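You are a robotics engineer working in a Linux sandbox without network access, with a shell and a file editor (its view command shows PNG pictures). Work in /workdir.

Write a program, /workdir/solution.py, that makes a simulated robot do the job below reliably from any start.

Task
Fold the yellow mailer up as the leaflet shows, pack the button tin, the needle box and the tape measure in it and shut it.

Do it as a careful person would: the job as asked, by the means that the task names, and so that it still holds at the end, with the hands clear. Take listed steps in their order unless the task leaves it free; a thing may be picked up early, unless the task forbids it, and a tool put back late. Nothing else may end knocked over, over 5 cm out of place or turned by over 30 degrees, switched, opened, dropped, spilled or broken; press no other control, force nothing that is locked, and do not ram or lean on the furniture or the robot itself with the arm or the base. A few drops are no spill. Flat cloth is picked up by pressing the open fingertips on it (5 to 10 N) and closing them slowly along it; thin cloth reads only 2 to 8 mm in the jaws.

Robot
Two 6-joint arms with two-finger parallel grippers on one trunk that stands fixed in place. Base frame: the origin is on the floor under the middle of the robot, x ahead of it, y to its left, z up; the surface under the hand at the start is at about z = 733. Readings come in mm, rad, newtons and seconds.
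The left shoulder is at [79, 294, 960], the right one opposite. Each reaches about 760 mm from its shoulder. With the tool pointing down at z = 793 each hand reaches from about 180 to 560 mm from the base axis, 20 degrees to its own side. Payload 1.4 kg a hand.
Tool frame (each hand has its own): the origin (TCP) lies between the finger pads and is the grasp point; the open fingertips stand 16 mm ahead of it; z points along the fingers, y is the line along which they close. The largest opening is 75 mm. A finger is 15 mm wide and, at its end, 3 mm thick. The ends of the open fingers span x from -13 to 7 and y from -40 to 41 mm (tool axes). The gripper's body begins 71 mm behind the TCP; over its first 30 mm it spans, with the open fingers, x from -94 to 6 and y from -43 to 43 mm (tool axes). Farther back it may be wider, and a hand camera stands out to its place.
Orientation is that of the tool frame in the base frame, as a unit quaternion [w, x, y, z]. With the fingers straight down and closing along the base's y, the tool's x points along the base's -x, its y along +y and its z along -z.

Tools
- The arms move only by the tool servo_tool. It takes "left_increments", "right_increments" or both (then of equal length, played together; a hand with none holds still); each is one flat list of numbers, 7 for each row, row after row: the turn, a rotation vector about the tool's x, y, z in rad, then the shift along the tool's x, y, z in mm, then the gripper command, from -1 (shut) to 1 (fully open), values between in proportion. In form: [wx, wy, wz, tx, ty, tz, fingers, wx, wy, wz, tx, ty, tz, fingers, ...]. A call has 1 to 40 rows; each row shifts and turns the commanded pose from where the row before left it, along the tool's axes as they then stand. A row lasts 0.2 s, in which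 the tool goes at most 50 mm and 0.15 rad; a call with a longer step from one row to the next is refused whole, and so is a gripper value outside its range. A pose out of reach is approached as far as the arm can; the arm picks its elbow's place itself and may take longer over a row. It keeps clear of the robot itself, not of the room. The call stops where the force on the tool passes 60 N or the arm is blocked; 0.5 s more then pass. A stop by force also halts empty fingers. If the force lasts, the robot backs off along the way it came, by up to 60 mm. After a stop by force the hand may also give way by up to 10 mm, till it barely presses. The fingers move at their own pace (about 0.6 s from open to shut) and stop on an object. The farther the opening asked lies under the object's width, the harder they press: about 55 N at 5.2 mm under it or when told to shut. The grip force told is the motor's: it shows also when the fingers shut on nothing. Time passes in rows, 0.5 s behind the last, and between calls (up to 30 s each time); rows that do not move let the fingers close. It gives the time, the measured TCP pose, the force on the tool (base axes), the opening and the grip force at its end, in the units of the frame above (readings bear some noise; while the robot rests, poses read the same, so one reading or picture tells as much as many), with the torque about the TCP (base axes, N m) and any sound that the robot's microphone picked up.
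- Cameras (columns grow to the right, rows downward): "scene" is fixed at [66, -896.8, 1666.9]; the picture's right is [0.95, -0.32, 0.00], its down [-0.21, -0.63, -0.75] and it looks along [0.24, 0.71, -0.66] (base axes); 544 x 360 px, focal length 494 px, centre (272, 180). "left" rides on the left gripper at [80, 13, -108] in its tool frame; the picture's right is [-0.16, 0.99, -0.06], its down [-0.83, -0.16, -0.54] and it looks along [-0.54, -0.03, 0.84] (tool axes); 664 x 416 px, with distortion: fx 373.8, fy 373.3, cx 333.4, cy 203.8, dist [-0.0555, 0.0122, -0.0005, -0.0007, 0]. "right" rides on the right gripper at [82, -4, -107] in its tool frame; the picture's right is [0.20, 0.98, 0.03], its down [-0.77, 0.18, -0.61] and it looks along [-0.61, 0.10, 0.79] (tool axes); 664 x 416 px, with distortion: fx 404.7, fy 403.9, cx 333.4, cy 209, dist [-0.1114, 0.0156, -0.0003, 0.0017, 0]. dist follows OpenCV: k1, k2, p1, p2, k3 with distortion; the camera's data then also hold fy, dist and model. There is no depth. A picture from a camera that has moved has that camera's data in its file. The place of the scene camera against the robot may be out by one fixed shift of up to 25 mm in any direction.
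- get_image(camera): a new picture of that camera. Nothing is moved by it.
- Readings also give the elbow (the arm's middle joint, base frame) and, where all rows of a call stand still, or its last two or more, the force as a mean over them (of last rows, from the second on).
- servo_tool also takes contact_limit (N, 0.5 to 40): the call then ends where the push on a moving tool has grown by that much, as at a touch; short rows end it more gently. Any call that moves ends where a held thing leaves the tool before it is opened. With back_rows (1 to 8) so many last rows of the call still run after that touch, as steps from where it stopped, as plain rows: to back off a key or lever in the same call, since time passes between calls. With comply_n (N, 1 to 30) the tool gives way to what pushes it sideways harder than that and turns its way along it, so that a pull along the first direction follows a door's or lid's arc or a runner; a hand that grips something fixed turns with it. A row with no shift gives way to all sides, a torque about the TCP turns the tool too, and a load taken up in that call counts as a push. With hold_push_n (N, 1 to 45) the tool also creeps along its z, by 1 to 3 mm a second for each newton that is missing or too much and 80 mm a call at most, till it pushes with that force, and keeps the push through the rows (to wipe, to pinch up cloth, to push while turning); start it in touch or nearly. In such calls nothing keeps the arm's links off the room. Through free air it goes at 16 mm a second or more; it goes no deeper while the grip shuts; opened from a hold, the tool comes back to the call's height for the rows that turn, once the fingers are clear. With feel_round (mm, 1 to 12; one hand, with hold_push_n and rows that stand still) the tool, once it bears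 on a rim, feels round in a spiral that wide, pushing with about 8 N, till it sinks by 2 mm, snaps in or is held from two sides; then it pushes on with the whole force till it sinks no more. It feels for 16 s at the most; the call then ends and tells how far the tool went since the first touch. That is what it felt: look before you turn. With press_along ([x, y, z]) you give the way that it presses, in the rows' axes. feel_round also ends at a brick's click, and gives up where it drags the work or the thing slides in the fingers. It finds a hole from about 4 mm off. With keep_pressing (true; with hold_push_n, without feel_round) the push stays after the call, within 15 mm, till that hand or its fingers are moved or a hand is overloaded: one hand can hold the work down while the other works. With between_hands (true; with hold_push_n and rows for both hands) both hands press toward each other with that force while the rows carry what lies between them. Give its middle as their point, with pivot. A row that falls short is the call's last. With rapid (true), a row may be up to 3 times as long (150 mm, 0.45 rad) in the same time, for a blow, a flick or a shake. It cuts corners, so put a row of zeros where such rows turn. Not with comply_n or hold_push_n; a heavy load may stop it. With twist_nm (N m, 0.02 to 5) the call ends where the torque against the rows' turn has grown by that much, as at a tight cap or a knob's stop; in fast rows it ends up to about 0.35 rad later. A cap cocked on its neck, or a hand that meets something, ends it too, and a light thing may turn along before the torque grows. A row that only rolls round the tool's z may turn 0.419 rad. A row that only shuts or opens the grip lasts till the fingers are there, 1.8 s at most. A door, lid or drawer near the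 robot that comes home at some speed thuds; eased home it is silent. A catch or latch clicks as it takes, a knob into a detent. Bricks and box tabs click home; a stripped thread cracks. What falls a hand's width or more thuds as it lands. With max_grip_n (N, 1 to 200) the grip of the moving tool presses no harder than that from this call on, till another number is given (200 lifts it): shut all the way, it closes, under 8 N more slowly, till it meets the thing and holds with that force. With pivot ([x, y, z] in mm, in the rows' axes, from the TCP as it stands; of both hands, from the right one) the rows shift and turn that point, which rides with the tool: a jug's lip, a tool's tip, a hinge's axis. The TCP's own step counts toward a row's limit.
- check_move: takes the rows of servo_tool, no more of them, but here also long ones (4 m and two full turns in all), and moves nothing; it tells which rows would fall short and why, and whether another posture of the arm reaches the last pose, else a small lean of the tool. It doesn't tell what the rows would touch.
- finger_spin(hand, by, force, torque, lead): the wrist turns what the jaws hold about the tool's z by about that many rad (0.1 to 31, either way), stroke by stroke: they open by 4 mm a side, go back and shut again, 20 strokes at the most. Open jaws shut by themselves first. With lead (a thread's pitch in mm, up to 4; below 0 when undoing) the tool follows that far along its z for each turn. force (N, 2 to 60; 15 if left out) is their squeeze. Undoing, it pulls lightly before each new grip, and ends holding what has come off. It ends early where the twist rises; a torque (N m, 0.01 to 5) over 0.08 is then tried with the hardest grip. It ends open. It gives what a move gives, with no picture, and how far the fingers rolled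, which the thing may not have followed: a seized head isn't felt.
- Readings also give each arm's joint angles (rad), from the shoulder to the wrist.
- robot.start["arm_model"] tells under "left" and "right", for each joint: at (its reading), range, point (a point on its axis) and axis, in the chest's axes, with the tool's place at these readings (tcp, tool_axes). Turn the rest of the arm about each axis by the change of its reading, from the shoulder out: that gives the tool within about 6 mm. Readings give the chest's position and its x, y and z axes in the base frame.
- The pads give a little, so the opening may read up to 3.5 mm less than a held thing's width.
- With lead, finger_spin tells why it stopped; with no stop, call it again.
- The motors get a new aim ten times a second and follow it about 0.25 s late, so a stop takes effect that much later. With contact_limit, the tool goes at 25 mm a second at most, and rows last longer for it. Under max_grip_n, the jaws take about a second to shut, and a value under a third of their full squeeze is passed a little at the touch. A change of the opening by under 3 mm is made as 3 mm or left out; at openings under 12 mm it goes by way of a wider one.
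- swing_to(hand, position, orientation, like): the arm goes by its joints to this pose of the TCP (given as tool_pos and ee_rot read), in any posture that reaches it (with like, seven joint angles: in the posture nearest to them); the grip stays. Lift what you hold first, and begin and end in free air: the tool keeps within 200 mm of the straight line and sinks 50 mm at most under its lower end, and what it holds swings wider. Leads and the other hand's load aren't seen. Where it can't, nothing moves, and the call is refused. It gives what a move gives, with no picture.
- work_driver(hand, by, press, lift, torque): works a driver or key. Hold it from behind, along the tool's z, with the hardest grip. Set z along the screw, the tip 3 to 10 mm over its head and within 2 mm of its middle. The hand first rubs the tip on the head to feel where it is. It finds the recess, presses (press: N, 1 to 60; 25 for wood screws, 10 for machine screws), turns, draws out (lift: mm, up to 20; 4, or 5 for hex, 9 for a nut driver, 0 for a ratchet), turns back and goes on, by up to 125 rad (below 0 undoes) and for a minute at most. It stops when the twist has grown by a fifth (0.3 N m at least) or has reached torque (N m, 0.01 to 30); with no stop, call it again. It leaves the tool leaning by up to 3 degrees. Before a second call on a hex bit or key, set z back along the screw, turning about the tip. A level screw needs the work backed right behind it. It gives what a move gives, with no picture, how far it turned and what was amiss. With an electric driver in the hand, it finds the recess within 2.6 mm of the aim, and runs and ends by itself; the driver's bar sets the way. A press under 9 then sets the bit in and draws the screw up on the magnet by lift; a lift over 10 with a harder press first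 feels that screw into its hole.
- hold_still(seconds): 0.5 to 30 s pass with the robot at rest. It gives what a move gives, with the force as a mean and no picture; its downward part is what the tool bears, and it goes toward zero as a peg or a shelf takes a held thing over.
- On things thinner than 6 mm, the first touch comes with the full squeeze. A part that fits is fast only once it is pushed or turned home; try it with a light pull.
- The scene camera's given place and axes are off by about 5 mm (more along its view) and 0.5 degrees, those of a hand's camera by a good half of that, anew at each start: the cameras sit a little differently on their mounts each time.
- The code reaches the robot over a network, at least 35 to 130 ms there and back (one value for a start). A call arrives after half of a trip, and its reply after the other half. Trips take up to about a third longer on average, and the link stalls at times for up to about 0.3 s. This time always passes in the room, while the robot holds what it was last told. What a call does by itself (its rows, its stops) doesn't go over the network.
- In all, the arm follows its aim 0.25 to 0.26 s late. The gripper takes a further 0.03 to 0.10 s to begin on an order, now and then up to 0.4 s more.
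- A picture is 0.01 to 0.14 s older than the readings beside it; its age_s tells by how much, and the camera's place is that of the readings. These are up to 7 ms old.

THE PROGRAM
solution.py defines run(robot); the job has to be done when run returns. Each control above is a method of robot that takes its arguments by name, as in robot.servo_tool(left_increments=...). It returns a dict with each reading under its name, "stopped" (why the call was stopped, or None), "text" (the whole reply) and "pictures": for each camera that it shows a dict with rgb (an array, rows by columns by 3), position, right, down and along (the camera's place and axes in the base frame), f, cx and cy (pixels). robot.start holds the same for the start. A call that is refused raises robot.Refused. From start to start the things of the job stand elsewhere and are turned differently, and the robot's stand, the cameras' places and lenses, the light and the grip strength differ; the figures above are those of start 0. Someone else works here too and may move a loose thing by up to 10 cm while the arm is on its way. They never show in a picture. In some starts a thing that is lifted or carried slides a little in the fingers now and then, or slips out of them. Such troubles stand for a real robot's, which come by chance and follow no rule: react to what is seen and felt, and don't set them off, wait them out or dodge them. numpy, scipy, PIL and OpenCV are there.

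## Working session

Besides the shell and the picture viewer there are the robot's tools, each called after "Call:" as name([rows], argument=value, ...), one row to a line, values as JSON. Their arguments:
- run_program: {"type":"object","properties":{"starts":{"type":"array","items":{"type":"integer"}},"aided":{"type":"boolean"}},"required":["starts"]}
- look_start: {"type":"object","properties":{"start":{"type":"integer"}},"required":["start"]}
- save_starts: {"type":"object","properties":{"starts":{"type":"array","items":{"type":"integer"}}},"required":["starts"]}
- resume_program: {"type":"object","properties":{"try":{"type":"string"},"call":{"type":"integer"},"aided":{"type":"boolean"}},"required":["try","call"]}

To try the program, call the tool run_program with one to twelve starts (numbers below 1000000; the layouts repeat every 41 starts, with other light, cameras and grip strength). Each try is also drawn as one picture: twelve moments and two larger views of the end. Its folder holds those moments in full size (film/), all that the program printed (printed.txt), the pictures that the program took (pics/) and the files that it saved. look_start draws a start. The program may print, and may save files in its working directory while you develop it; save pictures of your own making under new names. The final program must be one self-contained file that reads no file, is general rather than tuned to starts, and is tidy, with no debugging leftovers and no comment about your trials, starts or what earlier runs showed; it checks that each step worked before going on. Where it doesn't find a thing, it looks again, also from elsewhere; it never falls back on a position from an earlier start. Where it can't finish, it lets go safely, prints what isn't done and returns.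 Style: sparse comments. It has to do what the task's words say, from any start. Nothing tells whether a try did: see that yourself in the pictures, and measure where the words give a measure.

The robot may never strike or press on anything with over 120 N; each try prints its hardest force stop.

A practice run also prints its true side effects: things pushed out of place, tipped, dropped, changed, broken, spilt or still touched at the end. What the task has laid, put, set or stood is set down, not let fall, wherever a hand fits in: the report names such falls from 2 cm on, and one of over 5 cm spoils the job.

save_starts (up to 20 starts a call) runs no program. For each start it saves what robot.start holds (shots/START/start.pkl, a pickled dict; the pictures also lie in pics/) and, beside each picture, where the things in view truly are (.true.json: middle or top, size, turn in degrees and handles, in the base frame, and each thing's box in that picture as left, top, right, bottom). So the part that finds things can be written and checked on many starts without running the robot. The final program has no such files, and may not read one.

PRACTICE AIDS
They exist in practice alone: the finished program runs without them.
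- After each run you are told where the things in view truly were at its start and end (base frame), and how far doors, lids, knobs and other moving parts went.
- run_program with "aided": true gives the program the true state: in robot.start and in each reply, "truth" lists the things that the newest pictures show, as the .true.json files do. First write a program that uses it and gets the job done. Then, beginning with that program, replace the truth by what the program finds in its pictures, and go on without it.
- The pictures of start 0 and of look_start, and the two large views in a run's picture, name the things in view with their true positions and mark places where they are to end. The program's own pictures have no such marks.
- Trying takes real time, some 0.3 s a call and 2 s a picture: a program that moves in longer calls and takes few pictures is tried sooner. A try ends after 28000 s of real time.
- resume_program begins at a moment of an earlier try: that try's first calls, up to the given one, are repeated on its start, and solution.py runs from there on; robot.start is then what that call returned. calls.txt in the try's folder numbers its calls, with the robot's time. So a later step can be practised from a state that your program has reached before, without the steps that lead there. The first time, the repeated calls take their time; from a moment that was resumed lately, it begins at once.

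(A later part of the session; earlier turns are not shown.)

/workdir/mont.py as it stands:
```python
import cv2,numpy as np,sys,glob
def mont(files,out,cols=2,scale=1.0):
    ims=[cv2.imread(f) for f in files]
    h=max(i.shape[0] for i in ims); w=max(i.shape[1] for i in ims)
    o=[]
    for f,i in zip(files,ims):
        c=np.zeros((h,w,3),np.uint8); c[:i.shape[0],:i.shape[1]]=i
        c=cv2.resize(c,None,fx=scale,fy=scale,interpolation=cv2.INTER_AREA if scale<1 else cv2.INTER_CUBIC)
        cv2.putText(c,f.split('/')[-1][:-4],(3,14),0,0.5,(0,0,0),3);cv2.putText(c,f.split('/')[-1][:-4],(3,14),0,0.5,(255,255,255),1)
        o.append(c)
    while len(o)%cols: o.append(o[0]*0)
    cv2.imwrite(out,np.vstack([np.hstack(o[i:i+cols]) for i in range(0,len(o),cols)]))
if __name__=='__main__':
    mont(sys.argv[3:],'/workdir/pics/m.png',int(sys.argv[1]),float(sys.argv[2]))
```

```bash
cd /workdir && cat src/sight.py src/dev2.py; ls runs/153_start42 runs/153_start42/pics | head -50
```

```text
GRID = np.stack(np.meshgrid(np.arange(0, 1000, 4.0), np.arange(-700, 700, 4.0), 0.0, indexing='ij'), -1)[:, :, 0]


def from_above(view, layer, z):
    """A layer of a picture laid out on the grid at height z; zero where it isn't seen."""
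    uv, seen = view.project(GRID + z * UP)
    return cv2.remap(layer.astype('f4') * view.free, uv.astype('f4'), None, cv2.INTER_LINEAR) * seen


def footprint(state):
    R, t = frames(state)
    cells = np.zeros(GRID.shape[:2], 'u1')
    for k, (*_, outline) in enumerate(PANELS.values()):
        cv2.fillPoly(cells, [np.round((outline @ R[k].T + t[k] - GRID[0, 0])[:, 1::-1] / 4).astype('i4')], 1)
    return cells


def find_blank(views, box):
    votes = sum(from_above(view, 2 * view.card - 1, box['z']) for view in views).clip(-1, 1)
    votes = cv2.copyMakeBorder(votes, 75, 75, 75, 75, cv2.BORDER_CONSTANT)
    best = []
    for yaw in range(-270, 90, 5):
        stamp = footprint({**box, 'x': 300, 'y': -400, 'yaw': yaw})[:151, :151].astype('f4')
        _, score, _, (j, i) = cv2.minMaxLoc(cv2.matchTemplate(votes, stamp, cv2.TM_CCORR))
        best.append((score / stamp.sum(), {**box, 'x': GRID[i, j, 0], 'y': GRID[i, j, 1], 'yaw': yaw}))
    return max(best, key=lambda b: b[0])


def fingertips(view):
    """Where the ends of the open fingers seem to lie in the tool's axes."""
    tips = []
    for side in (-39, 39):
        Y, Z = np.meshgrid(side + np.arange(-14, 14, 0.1), np.arange(30, 0, -0.1))
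        uv = view.pixels((np.stack([np.full(Y.shape, 6), Y, Z], -1) - view.mount[0]) @ view.mount[1])[0]
        patch = cv2.remap(view.rgb.max(2).astype('f4'), uv.astype('f4'), None, cv2.INTER_LINEAR)
        dark = patch < (np.percentile(patch[-60:], 5) + np.median(patch)) / 2 + 1
        _, labels, stats, _ = cv2.connectedComponentsWithStats(dark.astype('u1'))
        finger = labels == 1 + stats[1:, 4].argmax()
        row = np.argmax(finger.sum(1) >= 15)
        tips.append((6, np.average(Y[row:row + 20], weights=finger[row:row + 20] + 1e-9), Z[row, 0]))
    return tips


class Sight:
    """The hands' cameras. Pictures of the flat blank tell by how much the arms' readings are off."""

    def __init__(self, rig):
        self.rig = rig
        self.tints, self.tips = {h: [] for h in HANDS}, {h: [] for h in HANDS}
        self.fixes, self.places = [], []

    def view(self, h):
        rig = self.rig
        view = View(rig.picture(h), np.median(self.tints[h] or [(0.5, 1.0)], 0))
        p, R = rig.read(h)
        view.hand, view.q, view.mount = h, rig.angles(h), (R.T @ (view.p - p), R.T @ view.R)
        for k in HANDS:
            solids = rig.arm[k].solids(rig.angles(k), rig.last[k + '_opening'])
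            self.placed(view).hide(solids[:3] if k == h else solids)
        if rig.last[h + '_opening'] > 74.5:
            self.tips[h].append(fingertips(view))
        return view

    def placed(self, view):
        view.p, view.R = self.rig.arm[view.hand].camera(view.q, view.mount)
        return view

    def fix(self, view, blank):
        """Finds where a picture was taken against the flat blank."""
        nudge = climb(lambda d: likeness([view.nudged(d * (5, 5, 5, 1, 1, 1))], blank, 0), np.zeros(6), (3, 1, 0.4))
        fit = refine([view.nudged(nudge * (5, 5, 5, 1, 1, 1))], blank, {}, (25, 4), (14, 10, 7, 5, 3, 2.5, 2.5))
        if fit.met < 60 or fit.share < 0.7:
            return False
        seen, M = fit.views[0], rz(blank['yaw'])
        noise = fit.cover + np.diag(np.repeat((0.4, 0.12), 3) ** 2)
        self.fixes.append((view.hand, view.q, view.mount, self.rig.arm[view.hand].terms(view.q), len(self.places) - 1,
                           M.T @ (seen.p - origin(blank)), M.T @ seen.R, np.linalg.inv(np.linalg.cholesky(noise))))
        r, g, b = np.median(view.smooth[::2, ::2][silhouette(seen, frames(blank)) & (view.votes != 0)], 0)
        self.tints[view.hand].append((b / g, g / r))
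        return True

    def calibrate(self, blank):
        """Fits both arms' errors and the blank's places to all fixes; gives the newest place."""
        arms, n = self.rig.arm, len(ERRORS)
        tips = {h: np.median(self.tips[h], 0) for h in HANDS}

        def misses(x):
            errors, places, out, mounts = dict(zip(HANDS, (x[:n], x[n:2 * n]))), x[2 * n + 1:].reshape(-1, 3), [], {}
            for h, q, mounts[h], terms, k, p, R, whiten in self.fixes:
                (a, A), M = arms[h].camera(q, mounts[h], errors[h], terms), rz(places[k, 2])
                D = A.T @ M @ R
                miss = whiten @ np.r_[A.T @ (M @ p + (*places[k, :2], x[2 * n]) - a),
                                      np.degrees((D - D.T)[(2, 0, 1), (1, 2, 0)]) / 2]
                out.append(miss / (1 + miss @ miss / 30) ** 0.25)
            for h, (c, _) in mounts.items():
                lean, shift = turn(np.radians(errors[h][33:])), errors[h][30:33]
                out += [1000 * (unit(lean @ (tip - c)) - unit(vec(6, y, 16) - c - shift))
                        for tip, y in zip(tips[h], (-39.5, 38.5))]
            return np.concatenate([*out, x[:2 * n] / np.tile(ERRORS, 2), (x[2 * n:] - first[2 * n:]) / 50])

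        first = np.r_[arms['left'].errors, arms['right'].errors, blank['z'], np.ravel(self.places)]
        x = least_squares(misses, first, method='lm', ftol=1e-3).x
        good = np.linalg.norm(misses(x)[:6 * len(self.fixes)].reshape(-1, 6), axis=1) < 6.5
        self.fixes = [fix for fix, ok in zip(self.fixes, good) if ok]
        for h, errors in zip(HANDS, (x[:n], x[n:2 * n])):
            arms[h].errors = errors
            self.rig.rebase(h)
        self.places = list(x[2 * n + 1:].reshape(-1, 3))
        blank = {**blank, 'z': x[2 * n], **dict(zip(PLACE, self.places[-1]))}
        return blank if good.all() else self.calibrate(blank)

    def study(self, views, blank):
        """Takes in pictures of the blank at one place; gives that place, or None if too few of them agree."""
        before = list(self.fixes)
        self.places.append([blank[k] for k in PLACE])
        for _ in range(2):
            self.fixes = list(before)
            count = sum(self.fix(self.placed(view), blank) for view in views)
            blank = self.calibrate(blank)
        kept = [fix[0] for fix in self.fixes if fix[4] == len(self.places) - 1]
        if len(kept) > 0.8 * count and all(kept.count(h) >= 3 for h in HANDS):
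            return blank
        self.fixes = before
        self.calibrate(blank)


import pickle,os,sys,io,traceback,time
np.set_printoptions(precision=1,suppress=True,linewidth=200)
NAME={k:'yellow mailer '+{'front':'front wall','back':'back wall','tuck':'tuck flap'}.get(k,k.replace('outer','outer wall').replace('inner','inner wall').replace('top','wall top').replace('wing','lid wing')) for k in CREASES}
SHORT=lambda k:''.join({'left':'L','right':'R','front':'f','back':'b','ear':'E','outer':'o','inner':'i','top':'t','wing':'W'}.get(w,w) for w in k.split())
I=lambda v:'('+','.join('%d'%round(x) for x in v)+')'
JOB=[]
LOG=open('log.txt','w',1)
def log(*a): print(*a,file=LOG)
class Spy:
    def __init__(s,robot): s.r=robot;s.n=0;s.left=LIMIT;s.start=robot.start;s.Refused=robot.Refused;s.T={};s.told={};s.off=None;s.t=0
    def __getattr__(s,k):
        def f(**kw):
            s.left-=1;assert s.left!=0,'LIMIT'
            s.n+=1;r=getattr(s.r,k)(**kw);s.t=r.get('t',s.t)
            if k=='servo_tool' and ('calls' in TRACE or 'grips' in TRACE and (34 in JOB[0].rig.carried.values() and len(kw.get('left_increments',kw.get('right_increments')))>7 or sys._getframe(3).f_code.co_name=='grip_lightly' and max(r['left_grasp_force'],r['right_grasp_force'])>.29)):
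                for h in HANDS:
                    if h+'_increments' in kw:
                        w=np.reshape(kw[h+'_increments'],(-1,7));log('     c',s.n,'%.1f'%s.t,h[0],len(w),'g%.2f'%w[-1,6],kw.get('max_grip_n',''),'open',r[h+'_opening'],'gf',r[h+'_grasp_force'],I(r[h+'_tool_pos']),'F',I(r[h+'_force']))
            if k=='get_image' and 'heard' in r['text']: log('  ! heard in picture',s.n,r['text'].count('click'))
            if k=='get_image': s.T.update({t['name']:dict(t,n=s.n) for t in r.get('truth') or []})
            else:
                notes=[l for l in r['text'].split('\n') if l and 'stops so far' not in l and not l.startswith(('left_','right_','left joints','right joints','chest','t:','truth'))]
                if notes: log('  !',s.n,str(notes)[:250])
            return r
        return f
def dump(o,f):
    class P(pickle.Pickler):
        def persistent_id(s,x): return 'robot' if isinstance(x,Spy) else x.__name__ if isinstance(x,type) and globals().get(x.__name__) is x else None
    with open(f,'wb') as h: P(h).dump(o)
def undump(f,spy):
    class U(pickle.Unpickler):
        def persistent_load(s,x): return spy if x=='robot' else globals()[x]
    return U(open(f,'rb')).load()
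def tell(j,tag,est=()):
    spy=j.rig.robot;T=spy.T;m=T.get('yellow mailer');o=[]
    for k in CREASES:
        a=T.get(NAME[k],{}).get('now')
        if k in est: o.append('%s=%s~%.0f'%(SHORT(k),'' if a is None or T[NAME[k]].get('n',0)<spy.n-2 else '%.0f'%a,j.box[k]));spy.told[k]=a or 0
        elif a is not None and abs(a-spy.told.get(k,0))>1.9: o.append('%s=%.0f'%(SHORT(k),a));spy.told[k]=a
    for h in HANDS:
        P=[T.get(NAME[h+k],{}) for k in ROLL]
        if all(p.get('n',0)>=spy.n-3 for p in P[1:]) and P[1]['now']+P[2]['now']>150 and tag[0]==' ':
            a=np.radians(np.cumsum([P[0]['now'] if P[0].get('n',0)>=spy.n-3 else 90,P[1]['now'],P[2]['now']]));o.append('%s[%.1f %.1f %.1f]tab%.1f'%(h[0],np.degrees(a[0]),P[1]['now'],P[2]['now'],98.3+np.cos(a)@(55,6.8,56)))
    b=vec(*(j.box[k] for k in PLACE));tag[0]==' ' or o.append('box'+I(b))
    if m:
        e=b-(*m['centre'][:2],m['yaw']);e[2]=wrap(e[2])
        if tag in('survey','study'): spy.off=e
        tag[0]==' ' and o.append('T'+I([*m['centre'],m['yaw']]));o.append('err'+I(e-(0 if spy.off is None else spy.off))+(' tilt%d'%m['tilt'] if m['tilt'] else ''))
    for s,h in HAND.items():
        e=(j.at(s).p-j.aim(s).p)@rz(j.box['yaw'])
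        if np.linalg.norm(e)>7 or j.aim(s).push.any(): o.append('%s e%s P%s g%.0f'%(h[0],I(e),I(j.aim(s).push@rz(j.box['yaw'])),j.at(s).gap)+(' F'+I(j.rig.last[h+'_force']@rz(j.box['yaw'])) if j.aim(s).push[2]<-22 else ''))
    log('%4d %4ds %s:'%(spy.n,spy.t,tag),*o)
def peek(j,tag,*cams):
    if j.rig.robot.T:
        for c in cams or('scene',): j.rig.robot.get_image(camera=c)
        tell(j,tag)
look0,go0,sighted0,bear0=Bench.look,Bench.go,Setup.sighted,Rig.bear
def look(j,sides,ranges={},earlier=[],**k):
    tag=sys._getframe(1).f_code.co_name;before=dict(j.box);views0=j.views;got=list(earlier)
    j.views=lambda *s:got.extend(views0(*s)) or got[-len(s):]
    try: fit=look0(j,sides,ranges,earlier,**k);tag+=' %d %.2f'%(fit.met,fit.share);return fit
    except Trouble: tag+=' FAILED';raise
    finally:
        del j.views;tell(j,tag,ranges)
        dump(dict(before=before,after=dict(j.box),ranges=ranges,T=j.rig.robot.T,off=j.rig.robot.off,tints=j.sight.tints,views=[dict(n=v.n,hand=v.hand,p=v.p,R=v.R,f=v.f,c=v.c,dist=v.dist,free=np.packbits(v.free>0)) for v in got]),'look%04d.pkl'%j.rig.robot.n)
def go(j,*a,_f=None,**k):
    f=_f
    if '+'+f.f_code.co_name in TRACE:
        ways={s:[w] if isinstance(w,Pose) else list(w) for s,w in a[0].items()}
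        for i in range(max(map(len,ways.values()))):
            go0(j,{s:w[min(i,len(w)-1)] for s,w in ways.items()},*a[1:],**k);peek(j,'  %s+%d.%d'%(f.f_code.co_name,f.f_lineno-f.f_code.co_firstlineno,i),*CAMS)
        return
    go0(j,*a,**k)
    if f.f_code.co_name in TRACE: peek(j,'  %s+%d'%(f.f_code.co_name,f.f_lineno-f.f_code.co_firstlineno),*CAMS)
grip0=Bench.grip
def grip(j,*a,**k):
    r=grip0(j,*a,**k)
    if '+'+sys._getframe(1).f_code.co_name in TRACE: peek(j,'  grip %.1f %.1fN'%(r,j.rig.last[HAND[a[0]]+'_grasp_force']),*CAMS)
    return r
Bench.grip=grip
def sighted(j,thing,*a):
    r=sighted0(j,thing,*a);t=j.rig.robot.T.get(thing.name);log('%4d  '%j.rig.robot.n,thing.name,I(thing.p),'seen',r and I([*r.p,r.yaw]),t and 'true'+I([*(t['centre']+j.rig.robot.off*(1,1,0)),t['yaw'],t['tilt']]))
    v=a[0][0];im=v.rgb[:,:,::-1].copy();U=lambda X:np.round(v.project(np.array(X))[0]).astype('i4');o=(r or thing).outline();P=j.rig.at(v.hand)
    for z in(0,thing.height): cv2.polylines(im,[U(o+z*UP)],True,(0,255,0) if r else (0,0,255))
    for y in(-.5,.5): cv2.polylines(im,[U([P.p+P.R@(x,y*P.gap,z) for x,z in((6,-30),(6,0),(-6,0),(-31,-30))])],False,(0,255,255))
    cv2.imwrite('s%04d.png'%j.rig.robot.n,im);return r
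def bear(g,*a,**k):
    r=bear0(g,*a,**k);log('      bear %.1f'%r);return r
Bench.look,Bench.go,Setup.sighted,Rig.bear=look,go,sighted,bear
view0=Sight.view
def view(t,h):
    v=view0(t,h);v.n=t.rig.robot.n;return v
Sight.view=view
play0=Rig.go
def rgo(g,ways,*a,**k):
    play0(g,ways,*a,**k)
    if '+'+sys._getframe(1).f_code.co_name in TRACE: peek(JOB[0],'    '+sys._getframe(1).f_code.co_name,*CAMS)
    if sys._getframe(1).f_code.co_name in TRACE:
        x=''
        if g.robot.T and sys._getframe(1).f_code.co_name=='follow':
            g.nf=getattr(g,'nf',0)+1
            if g.nf%2: return
            h=list(ways)[0];g.robot.get_image(camera='scene');b=JOB[0].box;A=[g.robot.T[NAME[k]]['now'] for k in('lid','tuck')];p,R=spot('tuck',vec(0,228.7,0),*A);m=g.robot.T['yellow mailer']
            x='L%.0f T%.0f r'%tuple(A)+I((((g.at(h).p-g.at(h).R[:,1]*np.sign(g.at(h).R[0,1])*g.at(h).gap/2-origin(b))@rz(b['yaw'])-p)@R)[1:])+I([*m['centre'][:2],m['yaw'],m['tilt']])
        log('   ',g.robot.n,*['e'+I((g.at(h).p-g.aim[h].p)@rz(-90))+'P'+I(g.aim[h].push@rz(-90)) for h in ways],x)
Rig.go=rgo
print0=print
def print(*a,**k): print0(*a,**k) if 'file' in k else print0('  >>',*a,file=LOG)
def run(robot):
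    spy=Spy(robot);start=os.getcwd().split('start')[-1].split('_')[0];done=0;t0=time.time()
    key=lambda r:np.r_[r['left_tool_pos'],r['right_tool_pos'],r['t']]
    if robot.start['t']>0:
        f=min(('/workdir/ck2/'+k for k in os.listdir('/workdir/ck2') if k.split('_')[0]==start),key=lambda k:abs(np.array(k[:-4].split('_')[1:],float)-key(robot.start)).sum())
        j,done,d=undump(f,spy);spy.__dict__.update(d);j.rig.__dict__.setdefault('adrift',set());j.rig.__dict__.setdefault('chest',166);j.posts=BESIDE_LID if done>15 else OVER_TRAY;log('resumed',f,key(robot.start))
    else: j=Job(spy)
    JOB.append(j)
    try:
        for i,(_,step,*args) in enumerate(j.steps()):
            if i<done: continue
            name=step.__name__;assert j.perform(step,*args)
            spy.T and spy.get_image(camera='scene');j.rig.wait(.5);tell(j,name);log('CK',i,name,*args,'call',spy.n);os.makedirs('/workdir/ck2',exist_ok=True)
            dump((j,i+1,{k:spy.__dict__[k] for k in('n','T','told','off')}),'/workdir/ck2/%s_%s.pkl'%(start,'_'.join('%.1f'%x for x in key(j.rig.last))))
            if i==STOP or done-i-1==STOP: break
    except (Exception,SystemExit) as e: log('LIMIT' if str(e)=='LIMIT' else 'FAILED' if isinstance(e,AssertionError) else traceback.format_exc()[-700:]);peek(j,'end','left','right','scene')
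    for h in 2*HANDS if 'sync' in TRACE else (): j.rig.resync(h)
    log('real %ds'%(time.time()-t0))
sync0=Rig.resync
def resync(g,h):
    a=g.sent[h];sync0(g,h);log('      resync',h,I(g.sent[h][0]-a[0]),I(np.degrees(turn_of(a[1].T@g.sent[h][1]))))
Rig.resync=resync
perform0=Job.perform
def perform(j,step,*a):
    def loud(*a):
        try: step(*a)
        except Trouble: raise
        except Exception as e:
            if str(e)=='LIMIT': raise SystemExit('LIMIT')
            log(traceback.format_exc()[-500:]);raise
    return perform0(j,loud,*a)
Job.perform=perform
push0=Setup.push
def push(j,paths):
    for s,p in paths.items(): log('      push',HAND[s],I(p[0].p),I(p[1].p),I(p[-1].p),len(p),'z',I(100*p[0].R[:,2]),I(100*p[-1].R[:,2]))
    push0(j,paths)
Setup.push=push
go1=Bench.go
def go2(j,*a,**k):
    if sys._getframe(1).f_code.co_name not in('push','touch_down') or 'push' not in TRACE: return go(j,*a,_f=sys._getframe(1),**k)
    go0(j,*a,**k);log('       ',j.rig.robot.n,*[HAND[s][0]+I(j.at(s).p)+I(j.at(s).p-j.aim(s).p)+'F'+I(j.rig.last[HAND[s]+'_force']) for s in a[0]])
    if len(a)>1 and a[1]==60: peek(j,'  push',*CAMS)
Bench.go=go2
runs/153_start42:
calls.txt
film
film.png
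log.txt
pics
printed.txt
solution.py

runs/153_start42/pics:
000_left.json
000_left.png
000_right.json
000_right.png
000_scene.json
000_scene.png
003_right.json
003_right.png
004_left.json
004_left.png
008_right.json
008_right.png
009_left.json
009_left.png
013_right.json
013_right.png
014_left.json
014_left.png
018_right.json
018_right.png
019_left.json
019_left.png
023_right.json
023_right.png
024_left.json
024_left.png
027_right.json
027_right.png
028_left.json
028_left.png
032_right.json
032_right.png
033_left.json
033_left.png
037_right.json
037_right.png
038_left.json
038_left.png
041_right.json
041_right.png
```

```bash
cd /workdir && cat pw.py; python3 pw.py 2 1.5 153_start42:0 153_start56:0; ls *.py; ls shots | wc -l; cat runs/153_start42/printed.txt | tail -30; python3 - <<'E'
import cv2,numpy as np
a=[cv2.resize(cv2.imread(f'runs/153_start{s}/pics/000_scene.png'),None,fx=1.7,fy=1.7,interpolation=cv2.INTER_CUBIC) for s in (42,56)]
cv2.imwrite('pics/m.png',np.hstack(a))
E
```

```text
# pw.py cols scale RUN:call ... -> pics/m.png
import sys,glob
from mont import mont
def pic(run,n):
    run='runs/'+run
    calls=[int(l.split()[0]) for l in open(run+'/calls.txt') if 'get_image' in l];pics=sorted(glob.glob(run+'/pics/*.png'),key=lambda f:int(f.split('/')[-1].split('_')[0]))
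    return dict(zip(calls[::-1],pics[::-1]))[int(n)]
mont([pic(*a.split(':')) for a in sys.argv[3:]],'pics/m.png',int(sys.argv[1]),float(sys.argv[2]))
bk.py
ckl.py
clear.py
crop.py
d1.py
d2.py
d3.py
d4.py
d5.py
d6.py
devcal.py
dry.py
drysteps.py
fin.py
it.py
it2.py
it3.py
lib.py
lk.py
lk2.py
lk3.py
ls.py
mont.py
probe.py
pv.py
pw.py
reach.py
reg.py
rep.py
solution.py
sq.py
sv.py
t.py
t0.py
t1.py
t10.py
t11.py
t12.py
t13.py
t2.py
t20.py
t21.py
t22.py
t23.py
t24.py
t25.py
t26.py
t27.py
t3.py
t30.py
t31.py
t32.py
t33.py
t34.py
t35.py
t36.py
t37.py
t4.py
t5.py
t50.py
t51.py
t52.py
t6.py
t60.py
t7.py
t8.py
t9.py
tab.py
tk.py
tk2.py
vw.py
w1.py
41Traceback (most recent call last):
  File "/workdir/pw.py", line 8, in <module>
    mont([pic(*a.split(':')) for a in sys.argv[3:]],'pics/m.png',int(sys.argv[1]),float(sys.argv[2]))
          ~~~^^^^^^^^^^^^^^^
  File "/workdir/pw.py", line 7, in pic
    return dict(zip(calls[::-1],pics[::-1]))[int(n)]
           ~~~~~~~~~~~~~~~~~~~~~~~~~~~~~~~~~^^^^^^^^
KeyError: 0
```

View /workdir/pics/m.png

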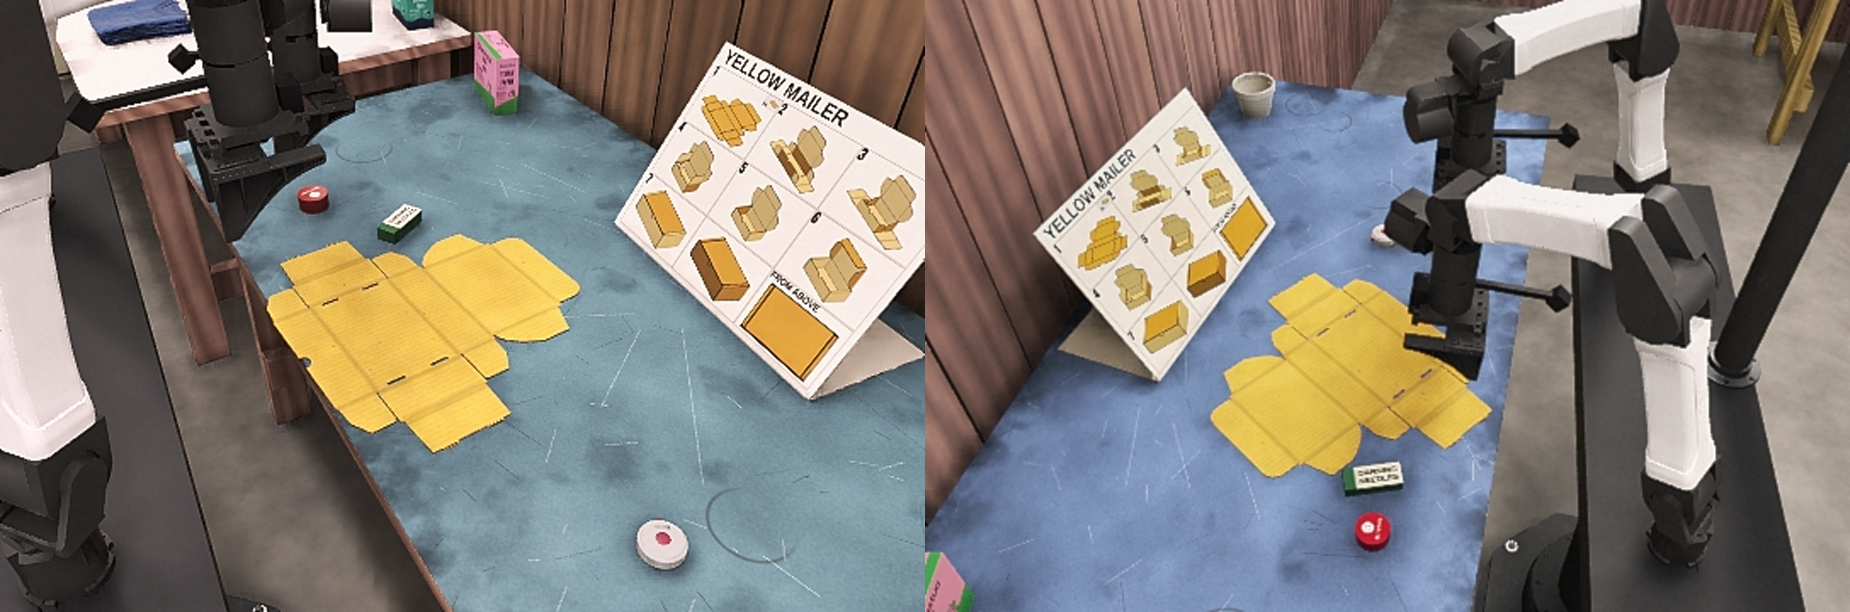

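```bash
cd /workdir && cat src/cam.py src/track.py; for f in sv.py it3.py lib.py; do echo "## $f"; cat $f; done; head -20 runs/153_start42/calls.txt | cut -c1-200; cat runs/153_start42/pics/003_right.json
```

```text
class View:
    """A picture with its lens; p and R (columns right, down, along) are the camera's pose as told."""

    def __init__(self, pic, tint=(0.5, 1.0)):
        self.rgb = np.ascontiguousarray(pic['rgb'], np.uint8)
        self.h, self.w = self.rgb.shape[:2]
        self.f = vec(pic['f'], pic.get('fy', pic['f']))
        self.c = vec(pic['cx'] - 0.5, pic['cy'] - 0.5)
        self.dist = np.array(pic.get('dist', [0] * 5), float)
        self.p = np.array(pic['position'], float)
        self.R = Rot.from_matrix(np.array([pic['right'], pic['down'], pic['along']]).T).as_matrix()
        self.smooth = cv2.GaussianBlur(self.rgb.astype('f4'), (0, 0), 0.7)
        r, g, b = cv2.split(cv2.GaussianBlur(self.smooth, (0, 0), 0.8))
        self.card = ((b < (tint[0] + 0.2) * g - 8) & (g < 1.25 * tint[1] * r) & (g > 0.5 * tint[1] * r)).astype('f4')
        self.warm = np.maximum(self.card, (b < (0.55 + 0.45 * tint[0] * tint[1]) * r - 4) & (g < 1.3 * tint[1] * r))
        self.free = np.ones((self.h, self.w), 'f4')
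        self.hide([])

    def hide(self, solids):
        """Leaves out what these convex solids cover."""
        for corners in solids:
            X = (corners - self.p) @ self.R
            X = X[X[:, 2] > 20]
            if len(X) > 2:
                hull = cv2.convexHull(self.pixels(X)[0].astype('i4'))
                cv2.fillPoly(self.free, [hull], 0)
                cv2.polylines(self.free, [hull], True, 0, 12)
        other = (self.smooth.max(2) > 45) & (self.warm == 0)
        self.votes = cv2.resize((self.card - other) * self.free, None, fx=0.5, fy=0.5)

    def nudged(self, d):
        """The same picture from a camera shifted (mm) and turned (deg) in its own axes."""
        other = copy.copy(self)
        other.p, other.R = self.p + self.R @ d[:3], self.R @ turn(np.radians(d[3:]))
        return other

    def project(self, X):
        return self.pixels((X - self.p) @ self.R)

    def pixels(self, X):
        """Pixels of points in the camera's axes, and whether they lie in the picture."""
        z = np.maximum(X[..., 2], 1.0)
        x, y = X[..., 0] / z, X[..., 1] / z
        k1, k2, p1, p2, k3 = self.dist
        r2 = np.minimum(x * x + y * y, 2.0)
        k = 1 + r2 * (k1 + r2 * (k2 + r2 * k3))
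        uv = np.stack([x * k + 2 * p1 * x * y + p2 * (r2 + 2 * x * x),
                       y * k + p1 * (r2 + 2 * y * y) + 2 * p2 * x * y], -1) * self.f + self.c
        seen = (X[..., 2] > 20) & (r2 < 2) & (uv > 2).all(-1) & (uv < vec(self.w, self.h) - 3).all(-1)
        return uv, seen


def survey_pattern():
    """A raster that tells the panels at each millimetre of the blank, and points along all their edges."""
    raster, rows = np.zeros((600, 600), np.int32), []
    outlines = [o[:, :2].astype('f4') for *_, o in PANELS.values()]
    for i, o in enumerate(outlines):
        inside = cv2.fillPoly(np.zeros((600, 600), 'u1'), [np.round(o + 300).astype('i4')], 1)
        raster |= cv2.dilate(inside, np.ones((3, 3))).astype('i4') << i
    slot = np.array([(-2.2, -12.15), (-2.2, 12.15), (2.2, 12.15), (2.2, -12.15)])
    for i, o in [*enumerate(outlines), *[(0, slot + (x, y)) for x in (-91.5, 91.5) for y in (-30.85, 30.85)]]:
        for a, b in zip(o, np.roll(o, -1, 0)):
            n, (tx, ty) = int(np.linalg.norm(b - a) / 4), unit(b - a)
            for x, y in a + np.outer(np.arange(n) + 0.5, b - a) / max(n, 1):
                beyond = [j for j, other in enumerate(outlines)
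                          if j != i and cv2.pointPolygonTest(other, (x + ty / 2, y - tx / 2), False) > 0]
                if not (abs(x) > 211 and 18 < abs(y) < 44):
                    rows.append((x, y, 0, ty, -tx, 0, i, (beyond + [i])[0]))
    rows = np.array(rows)
    return raster, rows[:, :3], rows[:, 3:6], rows[:, 6].astype(int), rows[:, 7].astype(int)


RASTER, EDGE, OUTWARD, OWNER, BEYOND = survey_pattern()
PLACE = ('x', 'y', 'yaw')
Fit = namedtuple('Fit', 'state views cover met share')


def origin(state):
    return vec(state['x'], state['y'], state['z'])


def frames(state):
    """The axes and shifts of all panels in the base frame."""
    R, t = map(np.array, zip(*fold(state).values()))
    M = rz(state['yaw'])
    return M @ R, t @ M.T + origin(state)


def carry(panels, owner, points):
    return np.einsum('nij,nj->ni', panels[0][owner], points) + panels[1][owner]


def shown_edges(view, panels):
    """The edge points that a view shows: flat place, panel, pixel, normal and kind.
    The kind is 0 on the outline, 1 for a cut edge before card and 2 where card borders on card."""
    R, t = panels
    eye = np.einsum('kji,kj->ki', R, view.p - t)
    ray = eye[OWNER] - EDGE
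    reach = np.linalg.norm(ray, axis=1)
    across, face, crease = (ray * OUTWARD).sum(1), np.sign(ray[:, 2]), OWNER != BEYOND
    round_off = (abs(ray[:, 2:]) * OUTWARD - np.outer(across * face, UP)) / np.hypot(across, ray[:, 2])[:, None]
    flat = EDGE + 1.5 * np.where(crease[:, None], round_off, np.outer(face, UP))
    X = carry(panels, OWNER, flat)
    uv, ok = view.project(X)
    ok &= (abs(ray[:, 2]) > 0.06 * reach) & ~(crease & (face * eye[BEYOND, 2] > 0))
    local = (X[None] - t[:, None]) @ R
    share = eye[:, None, 2] / (eye[:, None, 2] - local[..., 2] + 1e-9)
    cell = np.clip(eye[:, None, :2] + share[..., None] * (local - eye[:, None])[..., :2] + 300.5, 0, 599).astype(int)
    k = np.arange(len(R))[:, None]
    hit = (RASTER[cell[..., 1], cell[..., 0]] >> k & 1 > 0) & (k != OWNER) & (k != BEYOND) & (share > 0)
    ok &= ~(hit & (share < 1 - 1 / reach)).any(0)
    along = view.project(carry(panels, OWNER, flat + np.cross(UP, OUTWARD)))[0] - uv
    length = np.linalg.norm(along, axis=1) + 1e-9
    ok &= length * reach > 0.3 * view.f[0]
    normal = along[:, ::-1] * (-1, 1) * (face / length)[:, None]
    kind = np.where(hit.any(0), 1 + (crease | (across < 0.3 * reach)), (OWNER == 0) & ~crease)
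    return flat[ok], OWNER[ok], uv[ok], normal[ok], kind[ok]


def edge_strength(view, uv, normal, kind, radius):
    """How much each pixel along the normals looks like the card's edge."""
    steps = np.arange(-radius - 3, radius + 3.1, 0.5)
    grid = (uv[:, None] + normal[:, None] * steps[:, None]).astype('f4')
    rgb, card, free = (cv2.remap(layer, grid, None, cv2.INTER_LINEAR) for layer in (view.smooth, view.warm, view.free))
    jump = rgb[:, 4:-8] - rgb[:, 8:-4]
    fits = np.where((kind == 0)[:, None] & (card[:, 12:] > 0.5), 0.15, (jump[..., 0] > jump[..., 2]) | (kind == 2)[:, None])
    clear = np.minimum(free[:, :-12], free[:, 12:]) > 0.99
    return np.linalg.norm(jump, axis=2) / (rgb[:, :-12, 0] + 60) * fits * clear * card[:, :-12], steps[6:-6]


def silhouette(view, panels):
    uv = np.round(view.project(carry(panels, OWNER, EDGE))[0] * 8 - 4).clip(-3e4, 3e4).astype('i4')
    mask = np.zeros(view.votes.shape, 'u1')
    for outline in np.split(uv, np.flatnonzero(np.diff(OWNER)) + 1)[:-1]:
        cv2.fillPoly(mask, [outline], 1, shift=4)
    return mask > 0


def likeness(views, state, slack):
    """Grows with the card that the model covers and with its edges that are met within slack pixels."""
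    panels, total = frames(state), 0.0
    for view in views:
        total += view.votes[silhouette(view, panels)].sum() / 15
        if slack:
            _, _, uv, normal, kind = shown_edges(view, panels)
            if len(uv):
                strength, steps = edge_strength(view, uv, normal, kind, slack)
                met = (np.minimum(strength / 0.12, 1) * (1 - 0.5 * (steps / slack) ** 2)).max(1)
                total += (met - 0.35 * view.free[uv[:, 1].astype(int), uv[:, 0].astype(int)]).sum()
    return total


def climb(score, x, steps):
    """Hill climbing along each axis, with ever shorter steps."""
    x, best = np.array(x, float), score(x)
    for step in steps:
        for _ in range(12):
            trials = [x + sign * step * axis for axis in np.eye(len(x)) for sign in (1, -1)]
            values = [score(trial) for trial in trials]
            if max(values) <= best:
                break
            x, best = trials[np.argmax(values)], max(values)
    return x


def search(views, state, ranges):
    """Tries the named creases through their ranges, all together and then one by one."""
    trials = [{**state, **{name: low + t * (high - low) for name, (low, high) in ranges.items()}}
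              for t in np.linspace(0, 1, 25 * (len(ranges) > 1))]
    state = max([dict(state)] + trials, key=lambda trial: likeness(views, trial, 5))
    for _ in range(min(len(ranges), 2)):
        for name, (low, high) in ranges.items():
            state[name] = max(np.arange(low, high + 0.1, 2.5), key=lambda a: likeness(views, {**state, name: a}, 5))
    return state


def refine(views, state, spread, wobble=(0.7, 0.25), radii=(10, 7, 5, 3, 2.5, 2.5)):
    """Fits the named values and the cameras' poses to the edges; gives them with their covariance."""
    names = list(spread)
    prior = np.r_[list(spread.values()), np.tile(np.repeat(wobble, 3), len(views))]
    x = np.zeros(len(prior))

    def unpack(x):
        moved = {**state, **{k: state[k] + d for k, d in zip(names, x)}}
        return moved, [view.nudged(d) for view, d in zip(views, x[len(names):].reshape(-1, 6))]

    def misses(x):
        moved, cameras = unpack(x)
        panels = frames(moved)
        return np.concatenate([((cameras[i].project(carry(panels, owner, flat))[0] - goal) * normal).sum(1)
                               for i, flat, owner, goal, normal in found] + [[]])

    for radius in radii:
        moved, cameras = unpack(x)
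        found, expected = [], 1
        for i, view in enumerate(cameras):
            flat, owner, uv, normal, kind = shown_edges(view, frames(moved))
            if len(uv):
                strength, steps = edge_strength(view, uv, normal, kind, radius)
                peak = (np.sqrt(strength) * np.exp(-0.5 * (steps / radius) ** 2))[:, 1:-1]
                peak = (peak * (strength[:, 1:-1] >= np.maximum(strength[:, 2:], strength[:, :-2]))).argmax(1) + 1
                a, b, c = (strength[np.arange(len(uv)), peak + d] for d in (-1, 0, 1))
                ok = (b > 0.05) & (b >= np.maximum(a, c))
                goal = uv + normal * (steps[peak] + 0.25 * (c - a) / (2 * b - a - c + 1e-6))[:, None]
                found.append((i, flat[ok], owner[ok], goal[ok], normal[ok]))
                expected += view.free[uv[:, 1].astype(int), uv[:, 0].astype(int)].sum()
        miss = misses(x)
        J = np.array([(misses(x + 0.02 * axis) - miss) / 0.02 for axis in np.eye(len(x))]).T
        step = np.zeros(len(x))
        for scale in radius * vec(1, 0.6, 0.4, 0.3, 0.3):
            weight = 0.5 / (1 + ((miss + J @ step) / scale) ** 2) ** 2
            cover = np.linalg.inv((J.T * weight) @ J + np.diag(prior ** -2.0))
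            step = -cover @ ((J.T * weight) @ miss + x / prior ** 2)
        x = x + step
    met = (abs(miss + J @ step) < 1.5).sum()
    return Fit(*unpack(x), cover, met, met / expected)
## sv.py
# survey views of a run, placed by the newest calibration of that start
from ckl import *
import json,glob
np.set_printoptions(precision=2,suppress=True,linewidth=200)
def survey(run):
    start=int(run.split('start')[1]);j,_,d=undump(cks(start)[-1]);mounts={f[0]:f[2] for f in j.sight.fixes};V=[]
    for f in sorted(glob.glob(run+'/pics/*.png'),key=lambda f:int(f.split('/')[-1].split('_')[0]))[3:27]:
        h=f[:-4].split('_')[-1];pic=json.load(open(f[:-3]+'json'));pic['rgb']=cv2.imread(f)[:,:,::-1]
        v=View(pic);v.hand,v.mount=h,mounts[h];R=v.R@v.mount[1].T;v.q=solve_arm(h,v.p-R@v.mount[0],R)[0]
        gap=(OVERVIEW+STUDY[::2])[len(V)//2][2]
        j.sight.placed(v).hide(j.rig.arm[h].solids(v.q,gap)[:3]);V.append(v)
    for a,b in zip(V[::2],V[1::2]):
        for v,o in((a,b),(b,a)): v.hide(j.rig.arm[o.hand].solids(o.q,40))
    T={}
    for f in glob.glob('shots/%d/pics/*.true.json'%(start%41)): T.update({t['name']:t for t in json.load(open(f))['things']})
    return j,V,{k:np.array(T[k]['centre'])+d['off']*(1,1,0) for k in THINGS if k in T}
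RUNS={int(r.split('start')[1]):r for r in sorted(glob.glob('runs/*')) if os.path.exists(r+'/log.txt') and 'CK 0 ' in open(r+'/log.txt').read()}
## it3.py
__name__='x';exec(open('lk.py').read())
cases=pickle.load(open('it.pkl','rb'));rng=np.random.default_rng(0)
def V(d):
    v=View.__new__(View);v.__dict__=d;return v
for run,n,k,box,vs,T,off in cases:
    vs=[V(d) for d in vs];name=list(LAYOUT)[k];p=vec(*(T[name]['centre']+off)[:2],box['z']);o=[]
    for _ in range(3):
        masks = [(view.card == 0) & (view.smooth.max(2) > 30) for view in vs]
        seen,share=fit_thing(vs,masks,Thing(name,p+rng.normal(0,9,3)*(1,1,0)+3*UP,box['yaw']+90));o.append('%.2f(%d)'%(share,np.linalg.norm((seen.p-p)[:2])))
    print(run[9:],k,*o,end=' | ')
## lib.py
import pickle,sys,time,glob
exec(''.join(open(f'src/{k}.py').read() for k in 'kin cam arm box track'.split()))
np.set_printoptions(precision=2,suppress=True,linewidth=200)
NAME={k:'yellow mailer '+{'front':'front wall','back':'back wall','tuck':'tuck flap'}.get(k,k.replace('outer','outer wall').replace('inner','inner wall').replace('top','wall top').replace('wing','lid wing')) for k in CREASES}
def draw(v,st,tag=''):
    im=v.rgb[:,:,::-1].copy();im[v.free<1]=im[v.free<1]//2+(60,0,0)
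    _,_,uv,n,e=shown_edges(v,frames(st))
    for p,q,k in zip(uv,n,e): cv2.line(im,tuple((p*16).astype(int)),tuple(((p+4*q)*16).astype(int)),((0,0,255),(0,255,0),(255,255,0))[k],1,cv2.LINE_AA,4)
    cv2.putText(im,str(tag),(3,16),0,.6,(255,255,255),2);return im
def sheet(ims,c=3,sc=1):
    ims=[cv2.resize(i,(int(664*sc),int(416*sc)),interpolation=cv2.INTER_AREA) for i in ims];ims+=[ims[0]*0]*(-len(ims)%c)
    cv2.imwrite('pics/m.png',np.vstack([np.hstack(ims[i:i+c]) for i in range(0,len(ims),c)]))
1 1.4 s servo_tool
2 2.5 s hold_still
3 2.6 s get_image
4 2.8 s get_image
5 6.5 s servo_tool
6 7.6 s hold_still
7 7.7 s get_image
8 7.8 s get_image
9 10.6 s servo_tool
10 11.8 s hold_still
11 11.9 s get_image
12 12.0 s get_image
13 16.9 s servo_tool
14 17.9 s hold_still
15 18.0 s get_image
16 18.2 s get_image
17 21.3 s servo_tool
18 22.4 s hold_still
19 22.5 s get_image
20 22.7 s get_image
{"position": [232.4, -152.4, 1023.4], "right": [-0.097, 0.9924, 0.0761], "down": [0.7526, 0.0231, 0.6581], "along": [0.6513, 0.1211, -0.7491], "f": 368.5, "cx": 325.1, "cy": 207.0, "fy": 368.0, "dist": [-0.1112, 0.018, 0.0003, -0.0007, 0], "model": "radial", "age_s": 0.023}
```

```bash
cd /workdir && python3 - <<'E'
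import glob
from mont import mont
fs=sorted(glob.glob('runs/153_start42/pics/*_right.png'))[1:7]+sorted(glob.glob('runs/153_start56/pics/*_right.png'))[1:7]
mont(fs,'pics/m.png',4,0.7)
E
```

```text
(no output)
```

View /workdir/pics/m.png

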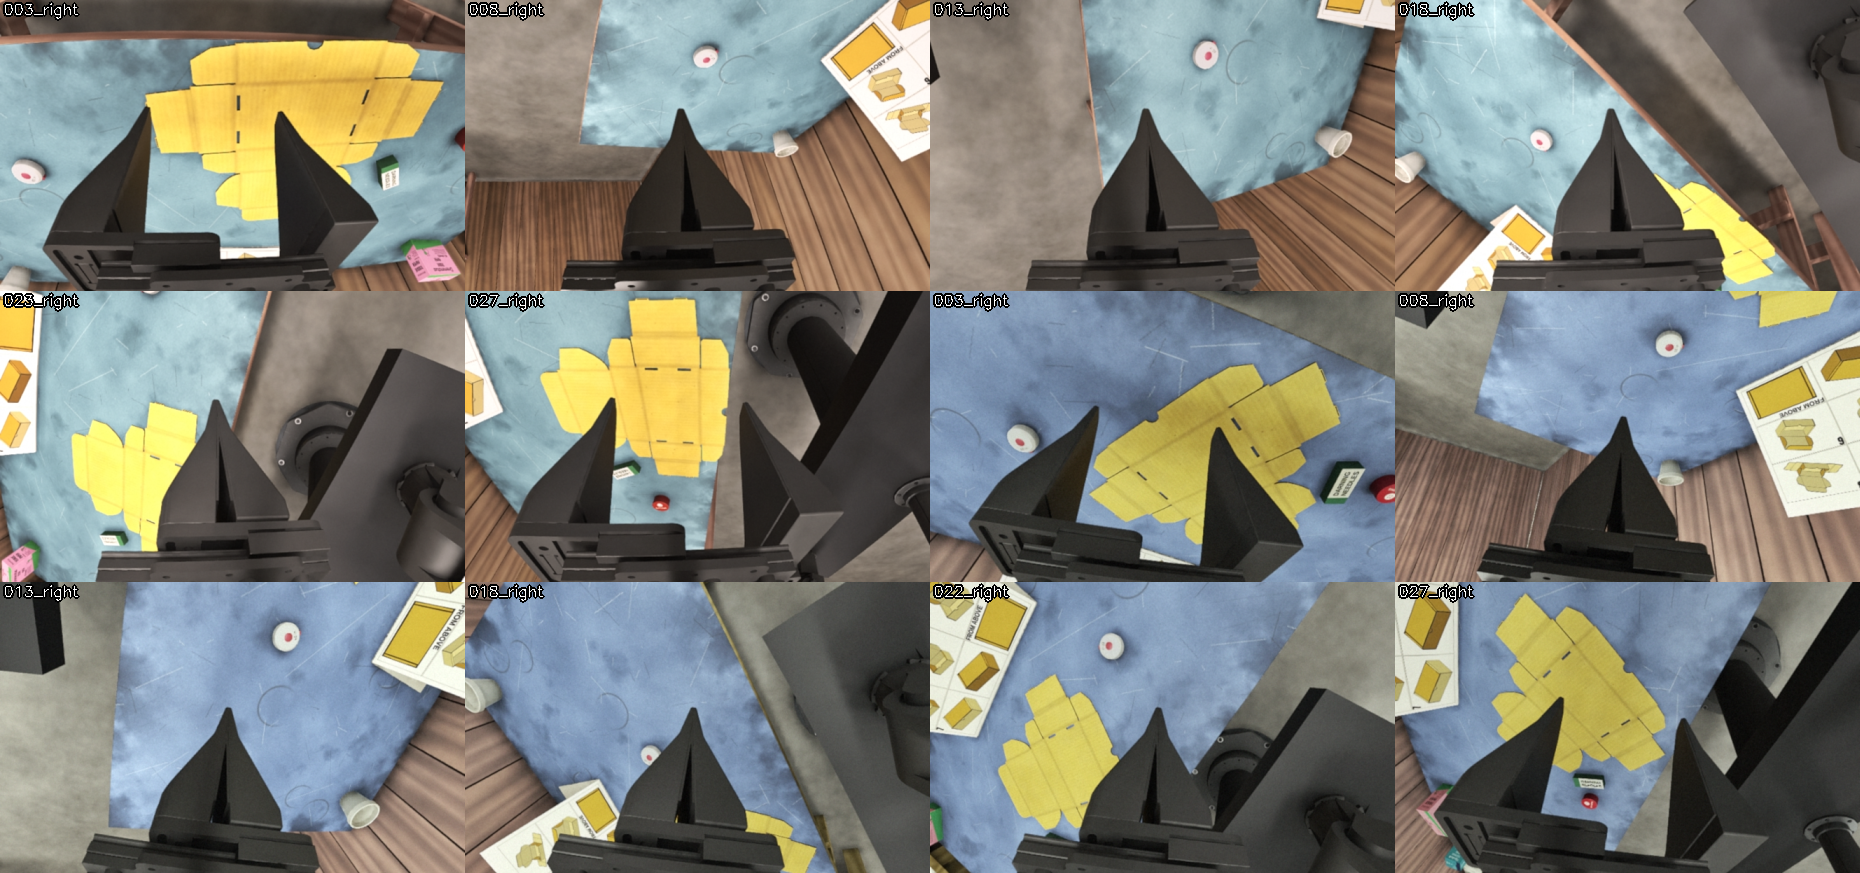

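Call:
save_starts(starts=[42,56])

```text
shots/42: start.pkl, pics/000_scene.true.json, pics/000_right.true.json, pics/000_left.true.json
shots/56: start.pkl, pics/000_scene.true.json, pics/000_right.true.json, pics/000_left.true.json
```

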